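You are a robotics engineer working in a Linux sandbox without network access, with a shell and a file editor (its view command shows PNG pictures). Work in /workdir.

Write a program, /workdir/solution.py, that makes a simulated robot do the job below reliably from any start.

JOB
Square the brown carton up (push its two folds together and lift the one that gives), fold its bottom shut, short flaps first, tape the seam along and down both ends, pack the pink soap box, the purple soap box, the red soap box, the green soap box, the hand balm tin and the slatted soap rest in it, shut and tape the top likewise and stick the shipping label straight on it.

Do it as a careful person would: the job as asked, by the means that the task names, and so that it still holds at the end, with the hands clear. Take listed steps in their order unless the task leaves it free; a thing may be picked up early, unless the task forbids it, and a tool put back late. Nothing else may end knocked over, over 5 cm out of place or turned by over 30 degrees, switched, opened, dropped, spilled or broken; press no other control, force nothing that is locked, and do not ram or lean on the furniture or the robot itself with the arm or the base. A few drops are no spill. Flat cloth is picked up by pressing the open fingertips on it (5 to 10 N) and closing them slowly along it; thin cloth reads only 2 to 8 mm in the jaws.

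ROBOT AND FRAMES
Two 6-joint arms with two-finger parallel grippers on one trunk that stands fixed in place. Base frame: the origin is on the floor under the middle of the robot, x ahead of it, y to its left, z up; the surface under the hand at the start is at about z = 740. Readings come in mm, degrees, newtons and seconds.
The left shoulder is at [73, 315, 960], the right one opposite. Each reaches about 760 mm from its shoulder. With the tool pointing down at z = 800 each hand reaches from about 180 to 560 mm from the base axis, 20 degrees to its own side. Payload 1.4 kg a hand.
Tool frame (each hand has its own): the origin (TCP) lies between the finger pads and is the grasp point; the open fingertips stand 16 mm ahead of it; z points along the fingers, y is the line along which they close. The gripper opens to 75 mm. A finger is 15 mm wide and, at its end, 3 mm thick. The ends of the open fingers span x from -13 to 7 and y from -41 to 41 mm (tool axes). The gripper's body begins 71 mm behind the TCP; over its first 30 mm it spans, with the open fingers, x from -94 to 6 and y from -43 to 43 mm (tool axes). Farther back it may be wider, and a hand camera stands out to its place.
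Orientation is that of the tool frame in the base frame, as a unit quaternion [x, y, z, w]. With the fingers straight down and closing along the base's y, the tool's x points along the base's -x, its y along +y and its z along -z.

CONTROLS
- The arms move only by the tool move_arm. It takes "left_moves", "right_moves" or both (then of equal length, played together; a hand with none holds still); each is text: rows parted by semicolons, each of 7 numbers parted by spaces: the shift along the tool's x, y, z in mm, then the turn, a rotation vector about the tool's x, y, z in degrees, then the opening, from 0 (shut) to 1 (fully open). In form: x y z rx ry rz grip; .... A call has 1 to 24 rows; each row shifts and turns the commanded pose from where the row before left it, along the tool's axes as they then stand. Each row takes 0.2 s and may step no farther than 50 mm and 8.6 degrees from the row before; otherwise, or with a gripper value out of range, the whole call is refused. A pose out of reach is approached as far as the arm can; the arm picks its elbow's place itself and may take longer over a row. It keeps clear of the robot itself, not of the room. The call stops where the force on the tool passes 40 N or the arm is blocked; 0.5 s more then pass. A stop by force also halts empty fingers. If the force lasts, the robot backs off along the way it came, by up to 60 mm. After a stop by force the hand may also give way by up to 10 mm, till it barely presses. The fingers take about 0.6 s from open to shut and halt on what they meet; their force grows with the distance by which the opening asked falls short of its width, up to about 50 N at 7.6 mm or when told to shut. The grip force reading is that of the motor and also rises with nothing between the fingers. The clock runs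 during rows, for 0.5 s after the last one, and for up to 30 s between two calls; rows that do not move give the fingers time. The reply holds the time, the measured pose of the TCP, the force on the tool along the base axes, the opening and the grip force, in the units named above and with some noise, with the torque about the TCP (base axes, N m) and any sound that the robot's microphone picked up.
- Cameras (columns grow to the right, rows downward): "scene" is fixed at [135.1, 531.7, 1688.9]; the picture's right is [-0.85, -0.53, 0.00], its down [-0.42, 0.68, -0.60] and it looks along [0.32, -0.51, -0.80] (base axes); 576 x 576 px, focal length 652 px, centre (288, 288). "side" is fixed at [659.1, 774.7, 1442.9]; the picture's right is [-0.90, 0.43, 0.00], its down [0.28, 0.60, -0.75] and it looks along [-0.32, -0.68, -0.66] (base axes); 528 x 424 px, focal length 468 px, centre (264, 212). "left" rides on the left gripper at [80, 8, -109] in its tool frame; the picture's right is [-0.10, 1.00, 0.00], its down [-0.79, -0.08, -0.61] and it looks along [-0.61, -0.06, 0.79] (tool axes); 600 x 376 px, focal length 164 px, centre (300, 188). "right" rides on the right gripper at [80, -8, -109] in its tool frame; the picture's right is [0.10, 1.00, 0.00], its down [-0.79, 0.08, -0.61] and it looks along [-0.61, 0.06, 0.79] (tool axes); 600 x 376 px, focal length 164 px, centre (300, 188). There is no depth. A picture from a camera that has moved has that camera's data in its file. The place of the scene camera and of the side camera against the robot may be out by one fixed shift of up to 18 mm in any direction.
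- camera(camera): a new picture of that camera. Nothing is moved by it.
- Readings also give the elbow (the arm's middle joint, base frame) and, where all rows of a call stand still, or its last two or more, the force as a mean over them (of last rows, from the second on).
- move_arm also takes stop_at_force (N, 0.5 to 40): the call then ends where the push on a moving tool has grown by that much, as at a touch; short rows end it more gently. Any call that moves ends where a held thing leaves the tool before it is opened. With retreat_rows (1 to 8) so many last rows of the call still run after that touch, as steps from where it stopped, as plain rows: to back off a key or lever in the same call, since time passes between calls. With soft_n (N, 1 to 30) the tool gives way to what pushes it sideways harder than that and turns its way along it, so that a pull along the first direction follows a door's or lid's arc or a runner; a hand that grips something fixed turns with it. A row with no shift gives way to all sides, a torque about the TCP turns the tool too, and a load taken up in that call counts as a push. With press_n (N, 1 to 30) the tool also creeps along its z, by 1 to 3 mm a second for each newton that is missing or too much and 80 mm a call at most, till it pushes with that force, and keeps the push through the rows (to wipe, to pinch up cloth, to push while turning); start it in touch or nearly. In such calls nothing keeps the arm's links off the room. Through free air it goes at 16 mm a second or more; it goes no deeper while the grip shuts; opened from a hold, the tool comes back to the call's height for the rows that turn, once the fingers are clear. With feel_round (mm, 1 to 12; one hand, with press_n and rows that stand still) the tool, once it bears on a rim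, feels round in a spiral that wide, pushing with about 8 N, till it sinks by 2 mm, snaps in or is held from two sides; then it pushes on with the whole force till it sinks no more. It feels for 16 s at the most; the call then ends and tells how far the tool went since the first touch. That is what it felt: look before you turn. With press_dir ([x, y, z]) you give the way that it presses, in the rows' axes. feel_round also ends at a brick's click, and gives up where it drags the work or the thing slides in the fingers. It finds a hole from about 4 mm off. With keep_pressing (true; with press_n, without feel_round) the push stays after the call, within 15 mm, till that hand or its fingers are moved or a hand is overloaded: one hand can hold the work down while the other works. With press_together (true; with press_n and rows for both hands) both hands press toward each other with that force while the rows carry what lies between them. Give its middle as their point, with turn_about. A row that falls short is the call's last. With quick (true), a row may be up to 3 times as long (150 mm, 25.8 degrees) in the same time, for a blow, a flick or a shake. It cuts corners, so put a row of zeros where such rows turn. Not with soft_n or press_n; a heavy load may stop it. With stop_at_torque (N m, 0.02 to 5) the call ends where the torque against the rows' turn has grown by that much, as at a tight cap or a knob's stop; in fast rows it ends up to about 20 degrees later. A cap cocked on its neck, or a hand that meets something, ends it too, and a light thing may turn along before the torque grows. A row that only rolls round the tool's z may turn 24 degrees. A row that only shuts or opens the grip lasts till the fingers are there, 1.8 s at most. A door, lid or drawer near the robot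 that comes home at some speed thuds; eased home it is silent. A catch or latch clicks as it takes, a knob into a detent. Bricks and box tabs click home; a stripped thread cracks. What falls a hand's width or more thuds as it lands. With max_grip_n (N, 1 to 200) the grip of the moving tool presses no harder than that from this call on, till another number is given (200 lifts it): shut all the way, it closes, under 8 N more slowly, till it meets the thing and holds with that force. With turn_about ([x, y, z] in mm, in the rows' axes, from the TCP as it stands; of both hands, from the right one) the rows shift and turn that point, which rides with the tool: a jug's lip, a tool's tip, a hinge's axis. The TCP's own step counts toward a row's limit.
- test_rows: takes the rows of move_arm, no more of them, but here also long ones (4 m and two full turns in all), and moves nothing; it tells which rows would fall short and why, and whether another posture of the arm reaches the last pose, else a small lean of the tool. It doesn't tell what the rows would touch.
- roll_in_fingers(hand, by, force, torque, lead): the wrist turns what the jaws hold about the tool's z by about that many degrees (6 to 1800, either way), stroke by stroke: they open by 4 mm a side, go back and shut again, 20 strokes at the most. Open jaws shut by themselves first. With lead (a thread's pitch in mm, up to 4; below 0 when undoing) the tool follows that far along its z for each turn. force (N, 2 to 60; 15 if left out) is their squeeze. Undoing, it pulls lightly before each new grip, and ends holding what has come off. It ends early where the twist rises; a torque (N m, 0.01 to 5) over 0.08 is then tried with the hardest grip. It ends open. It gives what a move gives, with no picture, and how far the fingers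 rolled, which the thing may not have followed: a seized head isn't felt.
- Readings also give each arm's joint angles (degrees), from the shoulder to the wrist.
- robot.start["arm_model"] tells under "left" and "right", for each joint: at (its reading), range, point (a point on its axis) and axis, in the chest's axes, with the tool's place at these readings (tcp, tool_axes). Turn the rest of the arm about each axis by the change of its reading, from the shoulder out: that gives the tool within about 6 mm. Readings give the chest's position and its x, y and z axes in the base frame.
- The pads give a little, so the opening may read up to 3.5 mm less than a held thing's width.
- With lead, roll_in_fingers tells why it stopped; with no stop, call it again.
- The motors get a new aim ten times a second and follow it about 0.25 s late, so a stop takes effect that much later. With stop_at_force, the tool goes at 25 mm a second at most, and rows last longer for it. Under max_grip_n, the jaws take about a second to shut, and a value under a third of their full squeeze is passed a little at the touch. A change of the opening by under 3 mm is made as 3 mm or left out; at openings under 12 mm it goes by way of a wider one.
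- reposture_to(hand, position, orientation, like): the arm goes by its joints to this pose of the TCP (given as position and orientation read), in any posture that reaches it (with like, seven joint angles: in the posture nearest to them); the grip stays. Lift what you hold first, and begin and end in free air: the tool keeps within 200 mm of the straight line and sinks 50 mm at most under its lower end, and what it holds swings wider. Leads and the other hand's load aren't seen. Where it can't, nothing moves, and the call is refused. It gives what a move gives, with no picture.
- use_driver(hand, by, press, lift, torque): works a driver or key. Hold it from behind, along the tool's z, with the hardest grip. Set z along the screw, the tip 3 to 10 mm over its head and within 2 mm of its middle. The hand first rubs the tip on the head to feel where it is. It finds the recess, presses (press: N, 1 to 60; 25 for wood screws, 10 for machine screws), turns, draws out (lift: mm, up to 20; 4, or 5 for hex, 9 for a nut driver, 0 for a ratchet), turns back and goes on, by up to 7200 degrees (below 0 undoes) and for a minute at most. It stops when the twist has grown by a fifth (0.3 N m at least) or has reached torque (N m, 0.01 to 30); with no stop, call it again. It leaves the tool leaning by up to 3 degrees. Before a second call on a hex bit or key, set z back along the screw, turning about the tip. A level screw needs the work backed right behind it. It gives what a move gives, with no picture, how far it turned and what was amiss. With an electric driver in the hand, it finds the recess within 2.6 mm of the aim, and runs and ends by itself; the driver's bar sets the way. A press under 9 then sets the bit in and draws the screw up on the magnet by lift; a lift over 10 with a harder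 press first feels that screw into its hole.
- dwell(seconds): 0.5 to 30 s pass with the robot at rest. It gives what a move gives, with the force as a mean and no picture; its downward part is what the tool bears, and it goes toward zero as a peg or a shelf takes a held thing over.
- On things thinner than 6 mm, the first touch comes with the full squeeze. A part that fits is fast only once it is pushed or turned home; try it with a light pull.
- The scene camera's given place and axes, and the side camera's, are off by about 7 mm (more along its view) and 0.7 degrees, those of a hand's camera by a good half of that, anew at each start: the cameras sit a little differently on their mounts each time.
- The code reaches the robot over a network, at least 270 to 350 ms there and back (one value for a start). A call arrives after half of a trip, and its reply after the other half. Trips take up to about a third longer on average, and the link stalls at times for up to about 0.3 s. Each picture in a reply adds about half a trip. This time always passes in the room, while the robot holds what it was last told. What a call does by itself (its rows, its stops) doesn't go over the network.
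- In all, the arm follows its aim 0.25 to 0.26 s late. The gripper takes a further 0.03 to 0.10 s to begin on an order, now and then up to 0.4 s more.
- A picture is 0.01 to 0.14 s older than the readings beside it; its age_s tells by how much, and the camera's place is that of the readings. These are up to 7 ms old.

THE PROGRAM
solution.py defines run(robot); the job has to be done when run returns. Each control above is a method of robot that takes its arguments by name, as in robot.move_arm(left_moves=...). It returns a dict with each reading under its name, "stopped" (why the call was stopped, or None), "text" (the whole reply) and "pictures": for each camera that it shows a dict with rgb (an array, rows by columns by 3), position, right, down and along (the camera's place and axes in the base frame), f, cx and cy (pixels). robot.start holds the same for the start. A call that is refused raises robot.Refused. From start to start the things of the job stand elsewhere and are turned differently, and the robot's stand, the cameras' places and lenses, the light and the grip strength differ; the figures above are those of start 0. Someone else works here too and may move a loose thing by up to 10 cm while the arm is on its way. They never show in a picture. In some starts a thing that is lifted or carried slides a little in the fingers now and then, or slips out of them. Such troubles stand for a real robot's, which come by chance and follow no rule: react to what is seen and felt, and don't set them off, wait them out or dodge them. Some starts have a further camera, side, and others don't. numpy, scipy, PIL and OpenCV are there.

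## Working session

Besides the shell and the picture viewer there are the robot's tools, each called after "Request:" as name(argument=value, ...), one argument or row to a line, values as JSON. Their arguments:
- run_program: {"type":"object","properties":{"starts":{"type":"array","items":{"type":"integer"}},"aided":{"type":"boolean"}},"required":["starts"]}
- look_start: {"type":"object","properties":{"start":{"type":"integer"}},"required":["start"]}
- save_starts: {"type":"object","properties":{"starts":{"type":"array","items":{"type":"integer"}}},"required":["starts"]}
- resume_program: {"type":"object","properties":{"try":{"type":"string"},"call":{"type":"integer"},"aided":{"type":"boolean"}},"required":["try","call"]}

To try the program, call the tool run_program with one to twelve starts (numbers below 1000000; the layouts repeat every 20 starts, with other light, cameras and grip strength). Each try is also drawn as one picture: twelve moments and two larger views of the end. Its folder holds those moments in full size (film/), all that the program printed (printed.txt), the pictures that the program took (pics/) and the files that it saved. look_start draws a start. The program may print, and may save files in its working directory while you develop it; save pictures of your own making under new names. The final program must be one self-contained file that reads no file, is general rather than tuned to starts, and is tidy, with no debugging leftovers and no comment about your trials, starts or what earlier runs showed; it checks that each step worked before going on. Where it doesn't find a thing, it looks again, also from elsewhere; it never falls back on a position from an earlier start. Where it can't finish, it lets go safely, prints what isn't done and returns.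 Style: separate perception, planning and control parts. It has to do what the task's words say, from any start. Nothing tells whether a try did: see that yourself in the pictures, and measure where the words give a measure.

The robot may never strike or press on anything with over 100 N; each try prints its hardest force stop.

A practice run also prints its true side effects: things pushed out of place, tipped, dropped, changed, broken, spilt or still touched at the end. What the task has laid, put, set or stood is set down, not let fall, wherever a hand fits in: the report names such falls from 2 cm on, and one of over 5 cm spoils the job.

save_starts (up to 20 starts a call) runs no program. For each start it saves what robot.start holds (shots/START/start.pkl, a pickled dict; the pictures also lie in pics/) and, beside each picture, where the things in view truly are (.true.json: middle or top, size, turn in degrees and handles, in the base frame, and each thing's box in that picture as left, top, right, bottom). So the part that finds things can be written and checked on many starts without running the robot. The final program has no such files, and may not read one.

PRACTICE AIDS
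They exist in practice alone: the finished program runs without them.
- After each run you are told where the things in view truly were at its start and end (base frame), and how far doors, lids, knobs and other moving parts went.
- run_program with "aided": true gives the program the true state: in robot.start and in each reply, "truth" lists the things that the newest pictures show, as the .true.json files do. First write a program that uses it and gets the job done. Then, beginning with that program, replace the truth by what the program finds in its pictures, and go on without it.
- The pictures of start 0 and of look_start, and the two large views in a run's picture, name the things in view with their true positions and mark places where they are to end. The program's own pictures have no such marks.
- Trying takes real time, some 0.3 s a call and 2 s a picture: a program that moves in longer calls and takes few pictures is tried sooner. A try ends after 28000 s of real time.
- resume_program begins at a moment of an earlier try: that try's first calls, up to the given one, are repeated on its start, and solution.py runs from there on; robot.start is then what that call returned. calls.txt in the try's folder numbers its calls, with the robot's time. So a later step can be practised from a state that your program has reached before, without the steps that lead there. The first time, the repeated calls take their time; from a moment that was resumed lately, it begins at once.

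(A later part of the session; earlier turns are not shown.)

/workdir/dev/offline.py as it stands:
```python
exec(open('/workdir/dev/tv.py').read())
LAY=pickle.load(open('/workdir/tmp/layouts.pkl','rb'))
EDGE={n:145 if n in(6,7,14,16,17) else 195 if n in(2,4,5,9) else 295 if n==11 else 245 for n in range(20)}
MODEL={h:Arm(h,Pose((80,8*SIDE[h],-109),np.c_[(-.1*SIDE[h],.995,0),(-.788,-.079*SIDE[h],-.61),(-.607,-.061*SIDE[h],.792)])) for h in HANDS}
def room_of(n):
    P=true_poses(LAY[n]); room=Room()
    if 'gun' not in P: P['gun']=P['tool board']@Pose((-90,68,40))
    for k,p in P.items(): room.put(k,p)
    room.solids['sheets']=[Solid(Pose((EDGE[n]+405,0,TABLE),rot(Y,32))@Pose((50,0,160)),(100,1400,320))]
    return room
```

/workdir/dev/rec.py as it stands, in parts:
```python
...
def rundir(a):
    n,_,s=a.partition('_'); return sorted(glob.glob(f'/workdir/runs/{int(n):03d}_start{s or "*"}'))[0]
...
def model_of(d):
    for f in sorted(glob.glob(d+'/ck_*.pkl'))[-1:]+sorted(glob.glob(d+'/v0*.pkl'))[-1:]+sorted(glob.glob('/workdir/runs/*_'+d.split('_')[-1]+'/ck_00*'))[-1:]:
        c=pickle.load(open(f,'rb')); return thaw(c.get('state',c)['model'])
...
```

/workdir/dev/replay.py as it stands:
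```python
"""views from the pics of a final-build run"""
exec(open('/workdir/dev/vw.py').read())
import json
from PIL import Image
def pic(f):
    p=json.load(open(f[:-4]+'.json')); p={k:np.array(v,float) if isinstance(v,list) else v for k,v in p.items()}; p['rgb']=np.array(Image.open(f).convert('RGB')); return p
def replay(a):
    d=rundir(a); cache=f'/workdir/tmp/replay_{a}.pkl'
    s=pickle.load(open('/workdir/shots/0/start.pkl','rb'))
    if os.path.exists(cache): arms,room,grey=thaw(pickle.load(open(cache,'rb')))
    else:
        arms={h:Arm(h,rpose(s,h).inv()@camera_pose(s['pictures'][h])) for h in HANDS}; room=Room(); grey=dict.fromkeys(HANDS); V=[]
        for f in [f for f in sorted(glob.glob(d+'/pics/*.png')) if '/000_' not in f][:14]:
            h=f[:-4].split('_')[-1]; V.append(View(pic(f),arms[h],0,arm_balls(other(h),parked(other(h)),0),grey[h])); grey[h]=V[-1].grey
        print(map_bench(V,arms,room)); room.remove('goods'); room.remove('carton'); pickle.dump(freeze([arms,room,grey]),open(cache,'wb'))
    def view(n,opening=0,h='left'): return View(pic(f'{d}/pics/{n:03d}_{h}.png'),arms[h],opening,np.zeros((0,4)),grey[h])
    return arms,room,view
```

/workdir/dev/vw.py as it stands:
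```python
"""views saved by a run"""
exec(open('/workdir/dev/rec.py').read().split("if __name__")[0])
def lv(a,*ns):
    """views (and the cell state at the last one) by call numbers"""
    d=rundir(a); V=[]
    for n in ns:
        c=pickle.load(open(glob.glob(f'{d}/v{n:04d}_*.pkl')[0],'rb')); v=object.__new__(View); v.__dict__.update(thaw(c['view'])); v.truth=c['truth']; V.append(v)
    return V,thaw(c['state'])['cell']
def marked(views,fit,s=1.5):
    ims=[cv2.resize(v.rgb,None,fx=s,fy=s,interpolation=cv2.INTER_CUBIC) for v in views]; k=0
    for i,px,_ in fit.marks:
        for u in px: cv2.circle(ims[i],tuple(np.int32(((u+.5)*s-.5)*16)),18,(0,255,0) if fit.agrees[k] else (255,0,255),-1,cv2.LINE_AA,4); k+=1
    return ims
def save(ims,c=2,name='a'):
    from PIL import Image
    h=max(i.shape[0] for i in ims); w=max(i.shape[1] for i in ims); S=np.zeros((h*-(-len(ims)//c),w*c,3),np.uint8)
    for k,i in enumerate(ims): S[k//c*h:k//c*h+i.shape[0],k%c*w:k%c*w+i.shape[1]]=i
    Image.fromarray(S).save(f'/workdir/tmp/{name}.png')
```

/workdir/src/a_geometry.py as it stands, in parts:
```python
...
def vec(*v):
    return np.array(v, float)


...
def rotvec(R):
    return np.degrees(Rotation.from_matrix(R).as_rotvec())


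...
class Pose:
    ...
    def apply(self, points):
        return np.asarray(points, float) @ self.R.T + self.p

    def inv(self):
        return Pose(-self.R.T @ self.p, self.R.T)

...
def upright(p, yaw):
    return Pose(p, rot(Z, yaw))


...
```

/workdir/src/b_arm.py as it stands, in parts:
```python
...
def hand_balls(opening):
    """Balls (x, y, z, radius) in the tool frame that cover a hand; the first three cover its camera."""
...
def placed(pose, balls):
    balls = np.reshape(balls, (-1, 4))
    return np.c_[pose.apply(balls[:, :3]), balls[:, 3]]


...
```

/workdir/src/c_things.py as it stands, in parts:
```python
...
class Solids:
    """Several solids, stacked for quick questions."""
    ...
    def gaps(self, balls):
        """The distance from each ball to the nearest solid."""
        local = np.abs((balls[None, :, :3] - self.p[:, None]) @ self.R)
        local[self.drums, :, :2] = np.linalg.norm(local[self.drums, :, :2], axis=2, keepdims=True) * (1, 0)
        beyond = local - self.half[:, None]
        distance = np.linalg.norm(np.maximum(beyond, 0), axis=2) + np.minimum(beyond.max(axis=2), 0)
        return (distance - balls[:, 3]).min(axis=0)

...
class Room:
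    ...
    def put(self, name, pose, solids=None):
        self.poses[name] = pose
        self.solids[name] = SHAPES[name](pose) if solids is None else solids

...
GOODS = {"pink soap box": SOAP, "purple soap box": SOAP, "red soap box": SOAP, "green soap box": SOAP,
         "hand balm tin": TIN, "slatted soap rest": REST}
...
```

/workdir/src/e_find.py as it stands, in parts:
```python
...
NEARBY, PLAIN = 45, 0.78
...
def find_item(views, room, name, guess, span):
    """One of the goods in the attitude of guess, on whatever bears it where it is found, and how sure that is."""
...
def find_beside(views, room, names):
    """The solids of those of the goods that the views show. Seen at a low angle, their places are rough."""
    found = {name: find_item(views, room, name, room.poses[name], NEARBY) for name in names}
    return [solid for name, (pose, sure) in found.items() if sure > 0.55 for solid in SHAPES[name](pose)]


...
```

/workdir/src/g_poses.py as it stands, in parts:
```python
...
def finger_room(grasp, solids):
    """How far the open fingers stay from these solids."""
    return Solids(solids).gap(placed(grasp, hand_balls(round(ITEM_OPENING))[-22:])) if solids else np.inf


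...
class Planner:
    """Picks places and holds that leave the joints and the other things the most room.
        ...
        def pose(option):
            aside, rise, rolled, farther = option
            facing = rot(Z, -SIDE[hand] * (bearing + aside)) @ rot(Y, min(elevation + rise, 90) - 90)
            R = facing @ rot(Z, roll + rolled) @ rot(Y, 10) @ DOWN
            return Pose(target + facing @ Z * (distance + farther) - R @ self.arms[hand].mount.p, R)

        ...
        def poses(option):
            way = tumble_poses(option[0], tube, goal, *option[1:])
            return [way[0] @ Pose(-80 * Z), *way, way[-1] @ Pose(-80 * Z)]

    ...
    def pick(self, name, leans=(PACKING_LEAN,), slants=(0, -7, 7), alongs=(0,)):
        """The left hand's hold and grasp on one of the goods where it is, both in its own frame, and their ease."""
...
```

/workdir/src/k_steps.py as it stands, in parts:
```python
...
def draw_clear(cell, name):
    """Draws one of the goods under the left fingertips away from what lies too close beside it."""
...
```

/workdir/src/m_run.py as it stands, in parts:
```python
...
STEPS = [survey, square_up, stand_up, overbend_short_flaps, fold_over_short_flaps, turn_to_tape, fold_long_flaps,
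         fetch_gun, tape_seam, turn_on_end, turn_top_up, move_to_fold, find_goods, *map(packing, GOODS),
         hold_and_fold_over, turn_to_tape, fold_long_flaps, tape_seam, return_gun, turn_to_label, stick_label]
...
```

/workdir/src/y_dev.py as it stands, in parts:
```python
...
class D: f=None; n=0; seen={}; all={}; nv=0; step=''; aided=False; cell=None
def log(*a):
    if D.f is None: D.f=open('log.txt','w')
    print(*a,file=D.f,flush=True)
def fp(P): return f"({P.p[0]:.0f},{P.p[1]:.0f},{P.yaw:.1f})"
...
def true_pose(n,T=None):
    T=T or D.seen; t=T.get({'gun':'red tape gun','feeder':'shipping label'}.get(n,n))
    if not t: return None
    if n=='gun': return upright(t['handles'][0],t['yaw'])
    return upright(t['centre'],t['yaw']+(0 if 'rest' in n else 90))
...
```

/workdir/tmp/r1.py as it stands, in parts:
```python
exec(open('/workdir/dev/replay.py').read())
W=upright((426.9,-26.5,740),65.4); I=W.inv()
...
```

Request:
run_program(
  starts=[407,411,400],
  aided=false,
)

```text
start 407: the program ran to its end; ended at 889 s after 428 calls; force stops 0; side effects: none; picture: runs/097_start407/film.png
truly, at the start (base frame, mm): brown carton middle [293.0, 27.0, 742.0], turned -97.0 degrees; pink soap box middle [250.0, 331.0, 766.0], turned -78.0 degrees; brown carton inside top [248.0, 32.0, 823.0], turned -97.0 degrees; purple soap box middle [264.0, 242.0, 766.0], turned -80.0 degrees; red soap box middle [362.0, 348.0, 766.0], turned -82.0 degrees; green soap box middle [376.0, 260.0, 766.0], turned -84.0 degrees; hand balm tin middle [460.0, 366.0, 763.0], turned -81.0 degrees; slatted soap rest middle [490.0, 278.0, 760.0], turned 9.0 degrees; shipping label middle [429.0, -467.0, 826.0], turned -79.0 degrees; brown carton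 left wall middle [296.0, 57.0, 748.0], turned to 2.0 degrees (shut 90.0, open 0.0); brown carton left bottom flap middle [210.0, 67.0, 748.0], turned to 0.0 degrees (shut 90.0, open 0.0); brown carton front bottom flap middle [202.0, 38.0, 742.0], turned to 0.0 degrees (shut 90.0, open 0.0); brown carton left top flap middle [383.0, 46.0, 748.0], turned to 0.0 degrees (shut 90.0, open 0.0); brown carton front top flap middle [383.0, 16.0, 742.0], turned to 0.0 degrees (shut 90.0, open 0.0); brown carton back wall middle [273.0, -132.0, 751.0], turned to 178.0 degrees (shut 90.0, open 0.0); brown carton back bottom flap middle [182.0, -121.0, 751.0], turned to 0.0 degrees (shut 90.0, open 0.0)
truly, at the end (base frame, mm): brown carton middle [316.0, 56.0, 792.0], turned 60.0 degrees; pink soap box middle [362.0, -17.0, 763.0], turned 151.0 degrees; purple soap box middle [408.0, 61.0, 763.0], turned -30.0 degrees; red soap box middle [361.0, -20.0, 794.0], turned 150.0 degrees; green soap box middle [407.0, 62.0, 794.0], turned -29.0 degrees; hand balm tin middle [356.0, -27.0, 821.0], turned 179.0 degrees; slatted soap rest middle [408.0, 63.0, 819.0], turned 61.0 degrees; shipping label middle [429.0, -467.0, 826.0], turned -79.0 degrees; brown carton right top flap middle [444.0, 114.0, 880.0], turned to 1.2 degrees (shut 90.0, open 0.0); brown carton front top flap middle [316.0, 56.0, 884.0], turned to -0.1 degrees (shut 90.0, open 0.0); brown carton back top flap middle [461.0, -20.0, 884.0], turned to 0.7 degrees (shut 90.0, open 0.0); brown carton left top flap middle [333.0, -78.0, 880.0], turned to 1.1 degrees (shut 90.0, open 0.0); brown carton right wall middle [445.0, 115.0, 792.0], turned to 87.6 degrees (shut 90.0, open 0.0); brown carton back wall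 middle [461.0, -20.0, 792.0], turned to 92.4 degrees (shut 90.0, open 0.0); brown carton right bottom flap middle [426.0, 79.0, 746.0], turned to 90.0 degrees (shut 90.0, open 0.0); brown carton front bottom flap middle [352.0, 36.0, 742.0], turned to 90.2 degrees (shut 90.0, open 0.0)
truly, parts that move: brown carton left wall turns from 90 (shut) to 0 (open) degrees: 2 at the start, 2 to 135 on the way, 87.6 at the end; brown carton left bottom flap turns from 90 (shut) to 0 (open) degrees: 0 at the start, 0 to 155 on the way, 90 at the end; brown carton front bottom flap turns from 90 (shut) to 0 (open) degrees: 0 at the start, -2.2 to 90.3 on the way, 90.2 at the end; brown carton left top flap turns from 90 (shut) to 0 (open) degrees: 0 at the start, 0 to 4.8 on the way, 1.1 at the end; brown carton front top flap turns from 90 (shut) to 0 (open) degrees: 0 at the start, -0.8 to 1.3 on the way, -0.1 at the end; brown carton back wall turns from 90 (shut) to 0 (open) degrees: 178 at the start, 45 to 178 on the way, 92.4 at the end; brown carton back bottom flap turns from 90 (shut) to 0 (open) degrees: 0 at the start, -19.8 to 90.4 on the way, 90.3 at the end; brown carton back top flap turns from 90 (shut) to 0 (open) degrees: 0 at the start, -0.4 to 3.1 on the way, 0.7 at the end
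pack the hand balm tin: the hand balm tin has been moved

start 411: the program ran to its end; ended at 859 s after 416 calls; force stops 0; side effects: none; picture: runs/097_start411/film.png
truly, at the start (base frame, mm): brown carton middle [448.0, 121.0, 742.0], turned -101.0 degrees; pink soap box middle [396.0, 411.0, 766.0], turned -92.0 degrees; brown carton inside top [404.0, 129.0, 823.0], turned -101.0 degrees; purple soap box middle [388.0, 321.0, 766.0], turned -94.0 degrees; red soap box middle [508.0, 401.0, 766.0], turned -96.0 degrees; green soap box middle [500.0, 311.0, 766.0], turned -98.0 degrees; hand balm tin middle [608.0, 394.0, 763.0], turned -95.0 degrees; slatted soap rest middle [616.0, 301.0, 760.0], turned -5.0 degrees; shipping label middle [589.0, -420.0, 826.0], turned -83.0 degrees; brown carton back bottom flap middle [327.0, -18.0, 751.0], turned to 0.0 degrees (shut 90.0, open 0.0); brown carton back wall middle [416.0, -36.0, 751.0], turned to 178.0 degrees (shut 90.0, open 0.0); brown carton front bottom flap middle [359.0, 139.0, 742.0], turned to 0.0 degrees (shut 90.0, open 0.0); order board middle [504.0, 356.0, 745.0], turned -95.0 degrees; brown carton left bottom flap middle [369.0, 168.0, 748.0], turned to 0.0 degrees (shut 90.0, open 0.0); brown carton back top flap middle [506.0, -54.0, 751.0], turned to 0.0 degrees (shut 90.0, open 0.0); brown carton left wall middle [454.0, 150.0, 748.0], turned to 2.0 degrees (shut 90.0, open 0.0)
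truly, at the end (base frame, mm): brown carton middle [305.0, 51.0, 792.0], turned 60.0 degrees; pink soap box middle [349.0, -29.0, 763.0], turned 151.0 degrees; purple soap box middle [395.0, 53.0, 763.0], turned -29.0 degrees; red soap box middle [346.0, -26.0, 794.0], turned 151.0 degrees; green soap box middle [395.0, 56.0, 794.0], turned -29.0 degrees; hand balm tin middle [343.0, -34.0, 821.0], turned 150.0 degrees; slatted soap rest middle [395.0, 54.0, 819.0], turned 61.0 degrees; shipping label middle [589.0, -420.0, 826.0], turned -83.0 degrees; brown carton right top flap middle [432.0, 110.0, 880.0], turned to 1.2 degrees (shut 90.0, open 0.0); brown carton front top flap middle [305.0, 51.0, 884.0], turned to -0.2 degrees (shut 90.0, open 0.0); brown carton back top flap middle [450.0, -24.0, 884.0], turned to 0.1 degrees (shut 90.0, open 0.0); brown carton left top flap middle [322.0, -83.0, 880.0], turned to 0.6 degrees (shut 90.0, open 0.0); brown carton right wall middle [433.0, 110.0, 792.0], turned to 87.6 degrees (shut 90.0, open 0.0); brown carton back wall middle [450.0, -24.0, 792.0], turned to 92.4 degrees (shut 90.0, open 0.0); brown carton right bottom flap middle [414.0, 74.0, 746.0], turned to 89.9 degrees (shut 90.0, open 0.0); brown carton front bottom flap middle [340.0, 31.0, 742.0], turned to 90.2 degrees (shut 90.0, open 0.0)
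truly, parts that move: brown carton back bottom flap turns from 90 (shut) to 0 (open) degrees: 0 at the start, -14 to 90.3 on the way, 90.2 at the end; brown carton back wall turns from 90 (shut) to 0 (open) degrees: 178 at the start, 45 to 178 on the way, 92.4 at the end; brown carton front bottom flap turns from 90 (shut) to 0 (open) degrees: 0 at the start, -3.5 to 90.3 on the way, 90.2 at the end; brown carton left bottom flap turns from 90 (shut) to 0 (open) degrees: 0 at the start, 0 to 153.1 on the way, 89.9 at the end; brown carton back top flap turns from 90 (shut) to 0 (open) degrees: 0 at the start, -0.5 to 2.4 on the way, 0.1 at the end; brown carton left wall turns from 90 (shut) to 0 (open) degrees: 2 at the start, 2 to 135 on the way, 87.6 at the end; brown carton right bottom flap turns from 90 (shut) to 0 (open) degrees: -0 at the start, -0 to 154.8 on the way, 89.9 at the end; brown carton right wall turns from 90 (shut) to 0 (open) degrees: 2 at the start, 2 to 135 on the way, 87.6 at the end
pack the red soap box: a move ended early (stopped in row 4 (left hand): the held thing left the tool; the commanded pose is now the measured one)
The red soap box slipped out of the fingers.

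start 400: the program ran to its end; ended at 785 s after 381 calls; force stops 0; side effects: none; picture: runs/097_start400/film.png
truly, at the start (base frame, mm): brown carton middle [391.0, 51.0, 742.0], turned -97.0 degrees; pink soap box middle [347.0, 330.0, 766.0], turned -83.0 degrees; brown carton inside top [347.0, 57.0, 823.0], turned -97.0 degrees; purple soap box middle [353.0, 240.0, 766.0], turned -85.0 degrees; red soap box middle [459.0, 338.0, 766.0], turned -87.0 degrees; green soap box middle [466.0, 249.0, 766.0], turned -89.0 degrees; hand balm tin middle [559.0, 348.0, 763.0], turned -86.0 degrees; slatted soap rest middle [582.0, 257.0, 760.0], turned 4.0 degrees; shipping label middle [484.0, -468.0, 826.0], turned -102.0 degrees; brown carton back bottom flap middle [280.0, -96.0, 751.0], turned to 0.0 degrees (shut 90.0, open 0.0); brown carton front bottom flap middle [301.0, 63.0, 742.0], turned to 0.0 degrees (shut 90.0, open 0.0); brown carton left bottom flap middle [308.0, 92.0, 748.0], turned to 0.0 degrees (shut 90.0, open 0.0); brown carton back wall middle [371.0, -107.0, 751.0], turned to 178.0 degrees (shut 90.0, open 0.0); order board middle [463.0, 293.0, 745.0], turned -86.0 degrees; brown carton left wall middle [395.0, 81.0, 748.0], turned to 2.0 degrees (shut 90.0, open 0.0); brown carton back top flap middle [462.0, -119.0, 751.0], turned to 0.0 degrees (shut 90.0, open 0.0)
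truly, at the end (base frame, mm): brown carton middle [290.0, 44.0, 792.0], turned 54.0 degrees; pink soap box middle [327.0, -38.0, 763.0], turned 145.0 degrees; brown carton inside top [356.0, -4.0, 748.0], turned 54.0 degrees; purple soap box middle [379.0, 37.0, 763.0], turned -35.0 degrees; red soap box middle [323.0, -40.0, 794.0], turned 145.0 degrees; green soap box middle [381.0, 37.0, 794.0], turned -35.0 degrees; hand balm tin middle [320.0, -46.0, 821.0], turned 159.0 degrees; slatted soap rest middle [379.0, 37.0, 819.0], turned 54.0 degrees; shipping label middle [484.0, -468.0, 826.0], turned -102.0 degrees; brown carton right top flap middle [423.0, 88.0, 880.0], turned to 1.1 degrees (shut 90.0, open 0.0); brown carton front top flap middle [290.0, 44.0, 884.0], turned to -0.5 degrees (shut 90.0, open 0.0); brown carton back top flap middle [426.0, -47.0, 884.0], turned to 0.6 degrees (shut 90.0, open 0.0); brown carton left top flap middle [292.0, -92.0, 880.0], turned to -0.3 degrees (shut 90.0, open 0.0); brown carton right wall middle [424.0, 89.0, 792.0], turned to 87.6 degrees (shut 90.0, open 0.0); brown carton back wall middle [426.0, -47.0, 792.0], turned to 92.4 degrees (shut 90.0, open 0.0); brown carton right bottom flap middle [401.0, 55.0, 746.0], turned to 89.9 degrees (shut 90.0, open 0.0)
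truly, parts that move: brown carton back bottom flap turns from 90 (shut) to 0 (open) degrees: 0 at the start, -19.2 to 90.3 on the way, 90.2 at the end; brown carton front bottom flap turns from 90 (shut) to 0 (open) degrees: 0 at the start, -3.3 to 90.3 on the way, 90.2 at the end; brown carton left bottom flap turns from 90 (shut) to 0 (open) degrees: 0 at the start, 0 to 155.2 on the way, 89.9 at the end; brown carton back wall turns from 90 (shut) to 0 (open) degrees: 178 at the start, 45 to 178 on the way, 92.4 at the end; brown carton left wall turns from 90 (shut) to 0 (open) degrees: 2 at the start, 2 to 135 on the way, 87.6 at the end; brown carton back top flap turns from 90 (shut) to 0 (open) degrees: 0 at the start, -0.8 to 2.2 on the way, 0.6 at the end; brown carton front top flap turns from 90 (shut) to 0 (open) degrees: 0 at the start, -0.9 to 1.5 on the way, -0.5 at the end; brown carton right wall turns from 90 (shut) to 0 (open) degrees: 2 at the start, 2 to 135 on the way, 87.6 at the end
```

```bash
cd /workdir && cat > dev/crowd.txt <<'EOF'
UPTO=19
def crowd(i,name,to,gap,stale):
    step=STEPS[i]
    def st(cell):
        if not D.__dict__.get(f'c{i}'):
            setattr(D,f'c{i}',1); keep=Planner.parting; P=cell.room.poses[name]; loc=P.inv().apply(cell.room.poses[to].p)
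            sh=P.R@vec(0,np.sign(loc[1])*(abs(loc[1])-GOODS[name][1]/2-GOODS[to][1]/2-gap),0)
            def parting(s,n):
                top,_,R=keep(s,n); return top,sh,R
            Planner.parting=parting; log('   CROWD',name,fp(P),sh); draw_clear(cell,name); Planner.parting=keep
            log('   CROWDED, moved by',cell.room.poses[name].p-P.p)
            if stale: cell.room.put(name,P)
        step(cell)
    st.__name__=step.__name__; STEPS[i]=st
EOF
./rs 97_407 13 "$(cat dev/crowd.txt)
crowd(13,'purple soap box','pink soap box',8,True); crowd(15,'green soap box','red soap box',2,True); crowd(17,'slatted soap rest','hand balm tin',5,True)"
```

```text
097_start407 285
```

Request:
resume_program(
  try="097_start407",
  call=285,
  aided=true,
)

```text
start 407: the program ran to its end; ended at 985 s after 188 calls; force stops 0; side effects: none; picture: runs/098_start407/film.png
truly, at the start (base frame, mm): brown carton middle [293.0, 27.0, 742.0], turned -97.0 degrees; pink soap box middle [250.0, 331.0, 766.0], turned -78.0 degrees; brown carton inside top [248.0, 32.0, 823.0], turned -97.0 degrees; purple soap box middle [264.0, 242.0, 766.0], turned -80.0 degrees; red soap box middle [362.0, 348.0, 766.0], turned -82.0 degrees; green soap box middle [376.0, 260.0, 766.0], turned -84.0 degrees; hand balm tin middle [460.0, 366.0, 763.0], turned -81.0 degrees; slatted soap rest middle [490.0, 278.0, 760.0], turned 9.0 degrees; shipping label middle [429.0, -467.0, 826.0], turned -79.0 degrees; brown carton left wall middle [296.0, 57.0, 748.0], turned to 2.0 degrees (shut 90.0, open 0.0); brown carton left bottom flap middle [210.0, 67.0, 748.0], turned to 0.0 degrees (shut 90.0, open 0.0); brown carton front bottom flap middle [202.0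, 38.0, 742.0], turned to 0.0 degrees (shut 90.0, open 0.0); brown carton left top flap middle [383.0, 46.0, 748.0], turned to 0.0 degrees (shut 90.0, open 0.0); brown carton front top flap middle [383.0, 16.0, 742.0], turned to 0.0 degrees (shut 90.0, open 0.0); brown carton back wall middle [273.0, -132.0, 751.0], turned to 178.0 degrees (shut 90.0, open 0.0); brown carton back bottom flap middle [182.0, -121.0, 751.0], turned to 0.0 degrees (shut 90.0, open 0.0)
truly, at the end (base frame, mm): brown carton middle [316.0, 56.0, 792.0], turned 60.0 degrees; pink soap box middle [361.0, -18.0, 763.0], turned 150.0 degrees; purple soap box middle [406.0, 60.0, 763.0], turned -30.0 degrees; red soap box middle [358.0, -24.0, 794.0], turned 151.0 degrees; green soap box middle [407.0, 58.0, 794.0], turned -29.0 degrees; hand balm tin middle [356.0, -31.0, 821.0], turned 165.0 degrees; slatted soap rest middle [408.0, 61.0, 819.0], turned 60.0 degrees; shipping label middle [429.0, -467.0, 826.0], turned -79.0 degrees; brown carton right top flap middle [444.0, 114.0, 880.0], turned to 1.2 degrees (shut 90.0, open 0.0); brown carton front top flap middle [316.0, 56.0, 884.0], turned to -0.1 degrees (shut 90.0, open 0.0); brown carton back top flap middle [461.0, -20.0, 884.0], turned to 0.7 degrees (shut 90.0, open 0.0); brown carton left top flap middle [333.0, -78.0, 880.0], turned to 1.1 degrees (shut 90.0, open 0.0); brown carton right wall middle [445.0, 115.0, 792.0], turned to 87.6 degrees (shut 90.0, open 0.0); brown carton back wall middle [461.0, -20.0, 792.0], turned to 92.4 degrees (shut 90.0, open 0.0); brown carton right bottom flap middle [426.0, 79.0, 746.0], turned to 90.0 degrees (shut 90.0, open 0.0); brown carton front bottom flap middle [352.0, 36.0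, 742.0], turned to 90.2 degrees (shut 90.0, open 0.0)
truly, parts that move: brown carton left wall turns from 90 (shut) to 0 (open) degrees: 2 at the start, 2 to 135 on the way, 87.6 at the end; brown carton left bottom flap turns from 90 (shut) to 0 (open) degrees: 0 at the start, 0 to 155 on the way, 90 at the end; brown carton front bottom flap turns from 90 (shut) to 0 (open) degrees: 0 at the start, -2.2 to 90.3 on the way, 90.2 at the end; brown carton left top flap turns from 90 (shut) to 0 (open) degrees: 0 at the start, 0 to 4.8 on the way, 1.1 at the end; brown carton front top flap turns from 90 (shut) to 0 (open) degrees: 0 at the start, -0.8 to 1.8 on the way, -0.1 at the end; brown carton back wall turns from 90 (shut) to 0 (open) degrees: 178 at the start, 45 to 178 on the way, 92.4 at the end; brown carton back bottom flap turns from 90 (shut) to 0 (open) degrees: 0 at the start, -19.8 to 90.4 on the way, 90.3 at the end; brown carton back top flap turns from 90 (shut) to 0 (open) degrees: 0 at the start, -0.4 to 3.1 on the way, 0.7 at the end
pack the green soap box: the green soap box has been moved
pack the slatted soap rest: the slatted soap rest has been moved
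```

```bash
cd /workdir && grep -v "standing\|TRUE\|tight" runs/098_start407/log.txt | cut -c1-200
```

```text
== 13 pack the pink soap box [285] t=607.4 real 0
   CROWD purple soap box (262,241,10.1) [-4.9 27.5  0. ]
   parting purple soap box [262.  241.5 782. ] [-4.9 27.5  0. ]
   purple soap box (262,242,10.1) z11 up1 sure 1.00 err [-1.7  0.1  0.1] z26
   level -1.7154037808755902 [ 1.2 -5.8 -2.1]
   dragged [ 0.2 11.7 -1.5]
   purple soap box (261,257,9.7) z11 up1 sure 1.00 err [-2.  -1.2 -0.3] z26
   CROWDED, moved by [-1.  15.3  0. ]
   pick pink soap box -2.66
   pink soap box (251,331,12.0) z11 up1 sure 0.70 err [ 0.6  0.1 -0. ] z26
   pick pink soap box 1.00
   pink soap box (299,449,-60.4) z0 up1 sure 1.00 err [-2.9 -1.1 -0.4] z15
   pink soap box (359,-19,59.6) z8 up1 sure 0.72 err [-2.2 -1.4 -0.4] z23
== 14 pack the purple soap box [324] t=682.7 real 96
   pick purple soap box -2.39
   purple soap box (260,257,9.4) z11 up1 sure 1.00 err [-3.  -0.8 -0.6] z26
   pick purple soap box 1.00
   purple soap box (299,449,-60.3) z0 up1 sure 1.00 err [-2.5 -1.4 -0.3] z15
   purple soap box (405,58,60.0) z8 up1 sure 1.00 err [-1.1 -2.4 -0. ] z23
== 15 pack the red soap box [355] t=743.9 real 170
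   CROWD green soap box (374,259,6.0) [-3.6 33.8  0. ]
   parting green soap box [374.  259.3 782. ] [-3.6 33.8  0. ]
   green soap box (374,259,5.9) z11 up1 sure 1.00 err [-2.4 -0.7 -0.1] z26
   level -0.5080984575520233 [ 0.4 -5.9 -2.1]
   dragged [-0.8 22.8 -2. ]
   green soap box (373,283,5.9) z11 up1 sure 0.80 err [-1.3  0.1 -0.1] z26
   CROWDED, moved by [-1.3 23.8  0. ]
   pick red soap box 0.73
   red soap box (359,347,7.8) z11 up1 sure 0.95 err [-3.3 -0.5 -0.2] z26
   red soap box (356,-26,60.2) z39 up1 sure 1.00 err [-1.8 -1.5 -0.8] z54
== 16 pack the green soap box [383] t=801.2 real 241
   pick green soap box 1.00
   green soap box (372,280,5.7) z11 up1 sure 1.00 err [-3.  -1.7 -0.3] z26
!! [388] Trouble('the green soap box has been moved') ['step:2544', 'pack:2531', 'take_for_packing:2507', 'pick_up:2443', 'hover_over:2436']
   pick green soap box 1.00
   green soap box (372,281,5.7) z11 up1 sure 0.99 err [-2.9 -1.2 -0.3] z26
   green soap box (406,56,60.7) z39 up1 sure 0.92 err [-1.1 -1.8 -0.3] z54
== 17 pack the hand balm tin [415] t=868.8 real 322
   CROWD slatted soap rest (488,277,9.3) [-6.  36.5  0. ]
   parting slatted soap rest [488.1 277.4 770. ] [-6.  36.5  0. ]
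   slatted soap rest (488,277,8.9) z11 up1 sure 0.96 err [-1.9 -1.  -0.1] z20
   level -8.283284252661815 [  1.4  -5.  -10.2]
   dragged [ -7.1  30.7 -11.8]
   slatted soap rest (431,268,7.4) z11 up1 sure 0.82 err [ -0.2 -11.4   0.4] z20
   CROWDED, moved by [-57.3  -9.8   0. ]
   pick hand balm tin 1.00
   hand balm tin (457,365,8.9) z11 up1 sure 0.95 err [-3.1 -1.3 -0.1] z23
   hand balm tin (354,-34,60.2) z70 up1 sure 1.00 err [ -2.   -2.9 -14.8] z81
== 18 pack the slatted soap rest [442] t=923.6 real 389
   pick slatted soap rest 1.00
   slatted soap rest (429,279,7.4) z11 up1 sure 0.93 err [-2.3  0.3  0.4] z20
!! [447] Trouble('the slatted soap rest has been moved') ['step:2544', 'pack:2531', 'take_for_packing:2507', 'pick_up:2443', 'hover_over:2436']
   pick slatted soap rest 1.00
   slatted soap rest (428,280,7.4) z11 up1 sure 1.00 err [-2.6  0.7  0.4] z20
   slatted soap rest (407,59,60.1) z70 up1 sure 0.92 err [-1.4 -2.5  0.1] z79
== END [473] t=985.1 real 459
```

```bash
cd /workdir && ls runs/098_start407/v*_l.pkl | tr '\n' ' ' | sed 's/runs.098_start407.//g'; cat > tmp/t.py <<'EOF'
exec(open('/workdir/dev/replay.py').read())
for f in sorted(glob.glob('runs/098_start407/v03[567]*_l.pkl')):
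    n=int(f[-10:-6]); (v,),st=lv('98_407',n); room=st['room']
    print(n,v.opening,[ (g.split()[0],fp(p),round(s,2)) for g in ('green soap box','hand balm tin') for p,s in [find_item([v],room,g,room.poses[g],NEARBY)]], fp(room.poses['green soap box']), true_pose('green soap box',v.truth) and fp(true_pose('green soap box',v.truth)))
arms,room,view=replay('96_407')
for g,p in (('red soap box',(362,348,8)),('green soap box',(376,260,6)),('hand balm tin',(460,366,9)),('slatted soap rest',(490,278,9))): room.put(g,upright((*p[:2],751),p[2]))
for k,op in ((383,72),(392,0),(400,72)):
    p,s=find_item([view(k,op)],room,'green soap box',room.poses['green soap box'],NEARBY); print(k,fp(p),s)
EOF
python3 tmp/t.py
```

```text
v0288_l.pkl v0294_l.pkl v0298_l.pkl v0310_l.pkl v0317_l.pkl v0323_l.pkl v0329_l.pkl v0341_l.pkl v0348_l.pkl v0354_l.pkl v0358_l.pkl v0365_l.pkl v0369_l.pkl v0376_l.pkl v0382_l.pkl v0388_l.pkl v0396_l.pkl v0401_l.pkl v0408_l.pkl v0414_l.pkl v0418_l.pkl v0425_l.pkl v0429_l.pkl v0435_l.pkl v0441_l.pkl v0447_l.pkl v0455_l.pkl v0460_l.pkl v0466_l.pkl v0472_l.pkl 354 66.0 [('green', '(375,258,5.2)', np.float64(0.4)), ('hand', '(421,385,8.9)', np.float64(0.33))] (374,259,6.0) (376,260,6.0)
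358 19.8 [('green', '(374,259,5.9)', np.float64(1.0)), ('hand', '(457,365,8.9)', np.float64(1.0))] (374,259,6.0) (376,260,6.0)
365 0.0 [('green', '(373,283,5.8)', np.float64(0.78)), ('hand', '(459,367,8.9)', np.float64(0.96))] (370,293,5.9) (374,283,6.0)
369 71.7 [('green', '(371,283,5.5)', np.float64(0.75)), ('hand', '(455,364,8.9)', np.float64(0.96))] (374,259,6.0) (374,283,6.0)
376 54.0 [('green', '(374,259,6.0)', np.float64(0.0)), ('hand', '(458,366,8.9)', np.float64(0.0))] (374,259,6.0) (375,282,6.0)
[np.float64(0.938137321549966), np.float64(0.743202416918429), np.float64(0.8575581395348837), np.float64(0.8713450292397661), np.float64(0.7470588235294118)]
383 (386,286,5.6) 0.8125
392 (387,286,5.5) 0.9629629629629629
400 (386,287,5.3) 0.8723404255319149
```

```bash
cd /workdir && cat > tmp/t.py <<'EOF'
exec(open('/workdir/dev/replay.py').read())
(v,),st=lv('98_407',369); room=st['room']; name='red soap box'
plan=Planner(model_of(rundir('98_407')),room)
hold,grasp,ease=plan.pick(name); print(ease,grasp.p,rotvec(grasp.R))
S=find_beside([v],room,['green soap box'])
G=room.poses[name]@grasp
B=placed(G,hand_balls(72)[-22:]); print(len(hand_balls(72)),finger_room(G,S)); print(np.c_[room.poses[name].inv().apply(B[:,:3]),B[:,3],Solids(S).gaps(B)][[0,1,2,3,4,5,11,12,13,14,15,16]]); print(room.poses[name].inv().apply(S[0].pose.p))
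EOF
python3 tmp/t.py; python3 dev/rec.py 98_407 368 374 l
```

```text
0.727714405996282 [ 0.2  0.  23.7] [ -0. 151.   0.]
39 -5.83083386104774
[[  4.8  37.5  11.4   3.   73.8]
 [ 12.7  37.5  15.7   3.   74.2]
 [ -0.6  39.   23.2   6.   72.1]
 [  9.9  39.   29.    6.   72.6]
 [ -7.7  42.   42.2   9.   72.5]
 [  9.8  42.   51.9   9.   75.2]
 [  4.8 -37.5  11.4   3.   -1.1]
 [ 12.7 -37.5  15.7   3.   -0.7]
 [ -0.6 -39.   23.2   6.   -5.8]
 [  9.9 -39.   29.    6.   -5.4]
 [ -7.7 -42.   42.2   9.    2.2]
 [  9.8 -42.   51.9   9.   11.9]]
[  1.8 -66.3  15.5]
368 l t772.9 [370.  347.8  55.3] aim+ [-2.1  1.6 -0.6] F [-0.6  0.6  1.1] w 71.7 
370 l t775.0 [368.4 347.3  54.3] aim+ [-1.8  1.3  0.4] F [-0.8 -1.3 -0.2] w 71.7 
371 l t777.5 [366.5 351.1  22.9] aim+ [-1.7 -1.3 -1.8] F [0.6 0.6 0. ] w 71.7 
372 l t780.2 [364.7 349.2  22.1] aim+ [ 0.1  0.6 -1. ] F [-0.7 -0.4  0.2] w 54.0 
373 l t781.7 [364.3 347.2  79.3] aim+ [2.3 1.3 1.4] F [ 0.5  0.7 -2.1] w 54.0 
374 l t787.5 [402.4  30.8 336.7] aim+ [ 3.1 -0.5  4.7] F [-2.7  0.1 -4.2] w 54.0 
```

```bash
cd /workdir; wc -l src/*; grep -n "def draw_clear" -A75 src/k_steps.py
```

```text
   113 src/a_geometry.py
   147 src/b_arm.py
   255 src/c_things.py
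   273 src/d_vision.py
   205 src/e_find.py
    52 src/f_plan.py
   512 src/g_poses.py
   117 src/h_arms.py
   184 src/i_cell.py
   321 src/j_steps.py
   447 src/k_steps.py
   103 src/m_run.py
   127 src/y_dev.py
  2856 total
276:def draw_clear(cell, name):
277-    """Draws one of the goods under the left fingertips away from what lies too close beside it."""
278-    arms, (top, shift, R) = cell.arms, cell.plan.parting(name)
279-    log("   parting", name, top, shift)  #DEV
280-    hover_over(cell, name, on_item(top, R, 0), 20)
281-    spot, height = footing(name, cell.room.poses[name])
282-    top = spot(0, 0, height) - 6 * unit(shift)
283-    arms.go("left", on_item(top, R, 22), step=20)
284-    top += on_item(top, R, 22).p - arms.pose("left").p
285-    level = cell.touch("left", on_item(top, R, -10))(7, 0, FINGERTIP)[2] - top[2]
286-    log("   level", level, arms.pose("left")(7, 0, FINGERTIP) - spot(0, 0, height))  #DEV
287-    way = ((0, -8 * Z), (1, 3.5 * unit(shift) - 8 * Z), (1, -8 * Z), (1, 0 * Z))
288-    arms.go("left", [on_item(top + part * shift, R, level, push) for part, push in way], step=7)
289-    log("   dragged", arms.pose("left")(7, 0, FINGERTIP) - spot(0, 0, height))  #DEV
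290-    arms.go("left", on_item(top + shift, R, 60), step=20)
291-    cell.room.put(name, cell.room.poses[name].shifted(shift))
292-    cell.look_for_thing(name)
293-
294-
295-def put_down(cell, way, place):
296-    """Brings what the left hand holds down along way to place, and goes back up empty."""
297-    arms, (name, _) = cell.arms, cell.holds["left"]
298-    arms.go("left", way[1:-1], step=25)
299-    arms.go("left", way[-1], step=6)
300-    if cell.has_lost("left"):
301-        raise Trouble(f"the {name} slipped away")
302-    cell.release("left", cell.gripped["left"] + 12, place)
303-    arms.go("left", way[-2::-1], step=30)
304-
305-
306-def set_aside(cell):
307-    """Lays what the left hand holds flat on a free place, from where it can be taken as packing needs."""
308-    name, hold = cell.holds["left"]
309-    if on_edge(cell.room.poses[name]):
310-        place, way = cell.plan.tipping_place(name, hold)
311-        cell.travel("left", way[0])
312-        put_down(cell, way, place)
313-        cell.look_for_thing(name)
314-    else:
315-        place = cell.plan.relay_place(name, hold)
316-        way = [(place @ hold).shifted(up * Z) for up in (70, 12, 0)]
317-        cell.travel("left", way[0])
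318-        put_down(cell, way, place)
319-
320-
321-def take_for_packing(cell, name):
322-    """Picks one of the goods up. If it can't be taken as packing needs, it is first drawn or set down elsewhere."""
323-    room = cell.room
324-    for enough in (0.25, 0, -0.1, -0.2):
325-        hold, grasp, ease = cell.plan.pick(name)
326-        log("   pick", name, f"{ease:.2f}")  #DEV
327-        if ease > enough and not on_edge(room.poses[name]):
328-            return pick_up(cell, name, hold, grasp)
329-        hold, grasp, ease = cell.plan.pick(name, (-10, 0, 10, 20, PACKING_LEAN), (0, -9, 9, -18, 18), (0, -22, 22))
330-        beside = [solid for each in (*GOODS, "carton") if each != name for solid in room.solids[each]]
331-        if finger_room(room.poses[name] @ grasp, beside) < -1:
332-            draw_clear(cell, name)
333-        elif ease > -0.7:
334-            pick_up(cell, name, hold, grasp)
335-            set_aside(cell)
336-        else:
337-            break
338-    raise Trouble(f"the {name} is out of reach")
339-
340-
341-def pack(cell, name):
342-    """Sets one of the goods on the lower of two stacks in the carton, which the other hand's camera watches."""
343-    def way():
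344-        return [in_carton(cell.carton, name, end, floor, above) for above in (*np.linspace(212 - floor, 12, 6), 1)]
345-
346-    room = cell.room
347-    if not cell.carton.holds(name, room.poses[name]):
348-        make_room(cell, packing_moves, move_to_fold)
349-        watching = cell.plan.look_pose("right", cell.carton.place(0, 0, 80), 400, 35, cell.balls("left"), 80)
350-        cell.travel("right", watching, 0)
351-        floor, end = min((cell.plan.stack_height(cell.carton, end, name), end) for end in (-1, 1))
```

```bash
cd /workdir; grep -n "def hover_over" -B2 -A130 src/k_steps.py | head -260; cat dev/crowd.txt
```

```text
249-
250-
251:def hover_over(cell, name, pose, opening):
252-    """Brings the left hand over a pose at one of the goods, and sees whether that still lies there."""
253-    cell.sought = [name]
254-    height = cell.plan.sight_height(pose, cell.room.poses[name].p)
255-    cell.travel("left", pose.shifted(max(height, 70) * Z), opening)
256-    cell.arms.go("left", pose.shifted(height * Z), step=20)
257-    return cell.confirm(name, cell.finder(name), ["left"])
258-
259-
260-def pick_up(cell, name, hold, grasp):
261-    """Takes one of the goods by a grasp that leads to hold, both given in its own frame."""
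262-    arms, poses = cell.arms, cell.room.poses
263-    width = GOODS[name][2 if on_edge(poses[name]) else 1]
264-    views = hover_over(cell, name, poses[name] @ grasp, ITEM_OPENING)
265-    neighbours = [each for each in GOODS if each != name and each not in cell.carton.contents]
266-    cell.sought = [name, *neighbours]
267-    if finger_room(poses[name] @ grasp, find_beside(views, cell.room, neighbours)) < -7:
268-        raise Trouble(f"another thing has come close to the {name}")
269-    lower_fingers(arms, "left", poses[name] @ grasp, 34)
270-    cell.sought = [name]
271-    cell.pinch("left", name, width - 5, width + 7, force=10)
272-    cell.hold("left", name, hold)
273-    arms.go("left", (poses[name] @ grasp).shifted(60 * Z), step=20)
274-
275-
276-def draw_clear(cell, name):
277-    """Draws one of the goods under the left fingertips away from what lies too close beside it."""
278-    arms, (top, shift, R) = cell.arms, cell.plan.parting(name)
279-    log("   parting", name, top, shift)  #DEV
280-    hover_over(cell, name, on_item(top, R, 0), 20)
281-    spot, height = footing(name, cell.room.poses[name])
282-    top = spot(0, 0, height) - 6 * unit(shift)
283-    arms.go("left", on_item(top, R, 22), step=20)
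284-    top += on_item(top, R, 22).p - arms.pose("left").p
285-    level = cell.touch("left", on_item(top, R, -10))(7, 0, FINGERTIP)[2] - top[2]
286-    log("   level", level, arms.pose("left")(7, 0, FINGERTIP) - spot(0, 0, height))  #DEV
287-    way = ((0, -8 * Z), (1, 3.5 * unit(shift) - 8 * Z), (1, -8 * Z), (1, 0 * Z))
288-    arms.go("left", [on_item(top + part * shift, R, level, push) for part, push in way], step=7)
289-    log("   dragged", arms.pose("left")(7, 0, FINGERTIP) - spot(0, 0, height))  #DEV
290-    arms.go("left", on_item(top + shift, R, 60), step=20)
291-    cell.room.put(name, cell.room.poses[name].shifted(shift))
292-    cell.look_for_thing(name)
293-
294-
295-def put_down(cell, way, place):
296-    """Brings what the left hand holds down along way to place, and goes back up empty."""
297-    arms, (name, _) = cell.arms, cell.holds["left"]
298-    arms.go("left", way[1:-1], step=25)
299-    arms.go("left", way[-1], step=6)
300-    if cell.has_lost("left"):
301-        raise Trouble(f"the {name} slipped away")
302-    cell.release("left", cell.gripped["left"] + 12, place)
303-    arms.go("left", way[-2::-1], step=30)
304-
305-
306-def set_aside(cell):
307-    """Lays what the left hand holds flat on a free place, from where it can be taken as packing needs."""
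308-    name, hold = cell.holds["left"]
309-    if on_edge(cell.room.poses[name]):
310-        place, way = cell.plan.tipping_place(name, hold)
311-        cell.travel("left", way[0])
312-        put_down(cell, way, place)
313-        cell.look_for_thing(name)
314-    else:
315-        place = cell.plan.relay_place(name, hold)
316-        way = [(place @ hold).shifted(up * Z) for up in (70, 12, 0)]
317-        cell.travel("left", way[0])
318-        put_down(cell, way, place)
319-
320-
321-def take_for_packing(cell, name):
322-    """Picks one of the goods up. If it can't be taken as packing needs, it is first drawn or set down elsewhere."""
323-    room = cell.room
324-    for enough in (0.25, 0, -0.1, -0.2):
325-        hold, grasp, ease = cell.plan.pick(name)
326-        log("   pick", name, f"{ease:.2f}")  #DEV
327-        if ease > enough and not on_edge(room.poses[name]):
328-            return pick_up(cell, name, hold, grasp)
329-        hold, grasp, ease = cell.plan.pick(name, (-10, 0, 10, 20, PACKING_LEAN), (0, -9, 9, -18, 18), (0, -22, 22))
330-        beside = [solid for each in (*GOODS, "carton") if each != name for solid in room.solids[each]]
331-        if finger_room(room.poses[name] @ grasp, beside) < -1:
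332-            draw_clear(cell, name)
333-        elif ease > -0.7:
334-            pick_up(cell, name, hold, grasp)
335-            set_aside(cell)
336-        else:
337-            break
338-    raise Trouble(f"the {name} is out of reach")
339-
340-
341-def pack(cell, name):
342-    """Sets one of the goods on the lower of two stacks in the carton, which the other hand's camera watches."""
343-    def way():
344-        return [in_carton(cell.carton, name, end, floor, above) for above in (*np.linspace(212 - floor, 12, 6), 1)]
345-
346-    room = cell.room
347-    if not cell.carton.holds(name, room.poses[name]):
348-        make_room(cell, packing_moves, move_to_fold)
349-        watching = cell.plan.look_pose("right", cell.carton.place(0, 0, 80), 400, 35, cell.balls("left"), 80)
350-        cell.travel("right", watching, 0)
351-        floor, end = min((cell.plan.stack_height(cell.carton, end, name), end) for end in (-1, 1))
352-        take_for_packing(cell, name)
353-        cell.travel("left", way()[0])
354-        cell.confirm("carton", cell.note_standing, HANDS)
355-        put_down(cell, way(), cell.carton.place @ upright((-3, end * STACK_AT, floor), 90))
356-        if not cell.finder(name)([cell.view("left")], 30, POSSIBLE):
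357-            cell.look_for_thing(name)
358-        if not cell.carton.holds(name, room.poses[name]):
359-            raise Trouble(f"the {name} isn't in the carton")
360-    cell.carton.contents[name] = cell.carton.place.inv() @ room.poses[name]
361-
362-
363-def packing(name):
364-    def step(cell):
365-        pack(cell, name)
366-
367-    step.__name__ = "pack the " + name
368-    return step
369-
370-
371-def turn_to_label(cell):
372-    """Pushes the shut carton round, till the right hand can bring the label in along its seam."""
373-    arms, carton = cell.arms, cell.carton
374-    (yaw, *_), _ = cell.plan.labelling(carton)
375-    if carton.place.yaw > yaw - 4:
376-        return
377-    for hand in HANDS:
378-        cell.travel(hand, beside_wall(carton, hand, 14, carton.top + 50), 0)
379-    cell.confirm("carton", cell.note_standing, HANDS)
380-    turned = [carton.at(upright(carton.place.p, part)) for part in np.linspace(carton.place.yaw, yaw, 7)]
381-    cell.carton_may_be = turned[3::3]
UPTO=19
def crowd(i,name,to,gap,stale):
    step=STEPS[i]
    def st(cell):
        if not D.__dict__.get(f'c{i}'):
            setattr(D,f'c{i}',1); keep=Planner.parting; P=cell.room.poses[name]; loc=P.inv().apply(cell.room.poses[to].p)
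            sh=P.R@vec(0,np.sign(loc[1])*(abs(loc[1])-GOODS[name][1]/2-GOODS[to][1]/2-gap),0)
            def parting(s,n):
                top,_,R=keep(s,n); return top,sh,R
            Planner.parting=parting; log('   CROWD',name,fp(P),sh); draw_clear(cell,name); Planner.parting=keep
            log('   CROWDED, moved by',cell.room.poses[name].p-P.p)
            if stale: cell.room.put(name,P)
        step(cell)
    st.__name__=step.__name__; STEPS[i]=st
```

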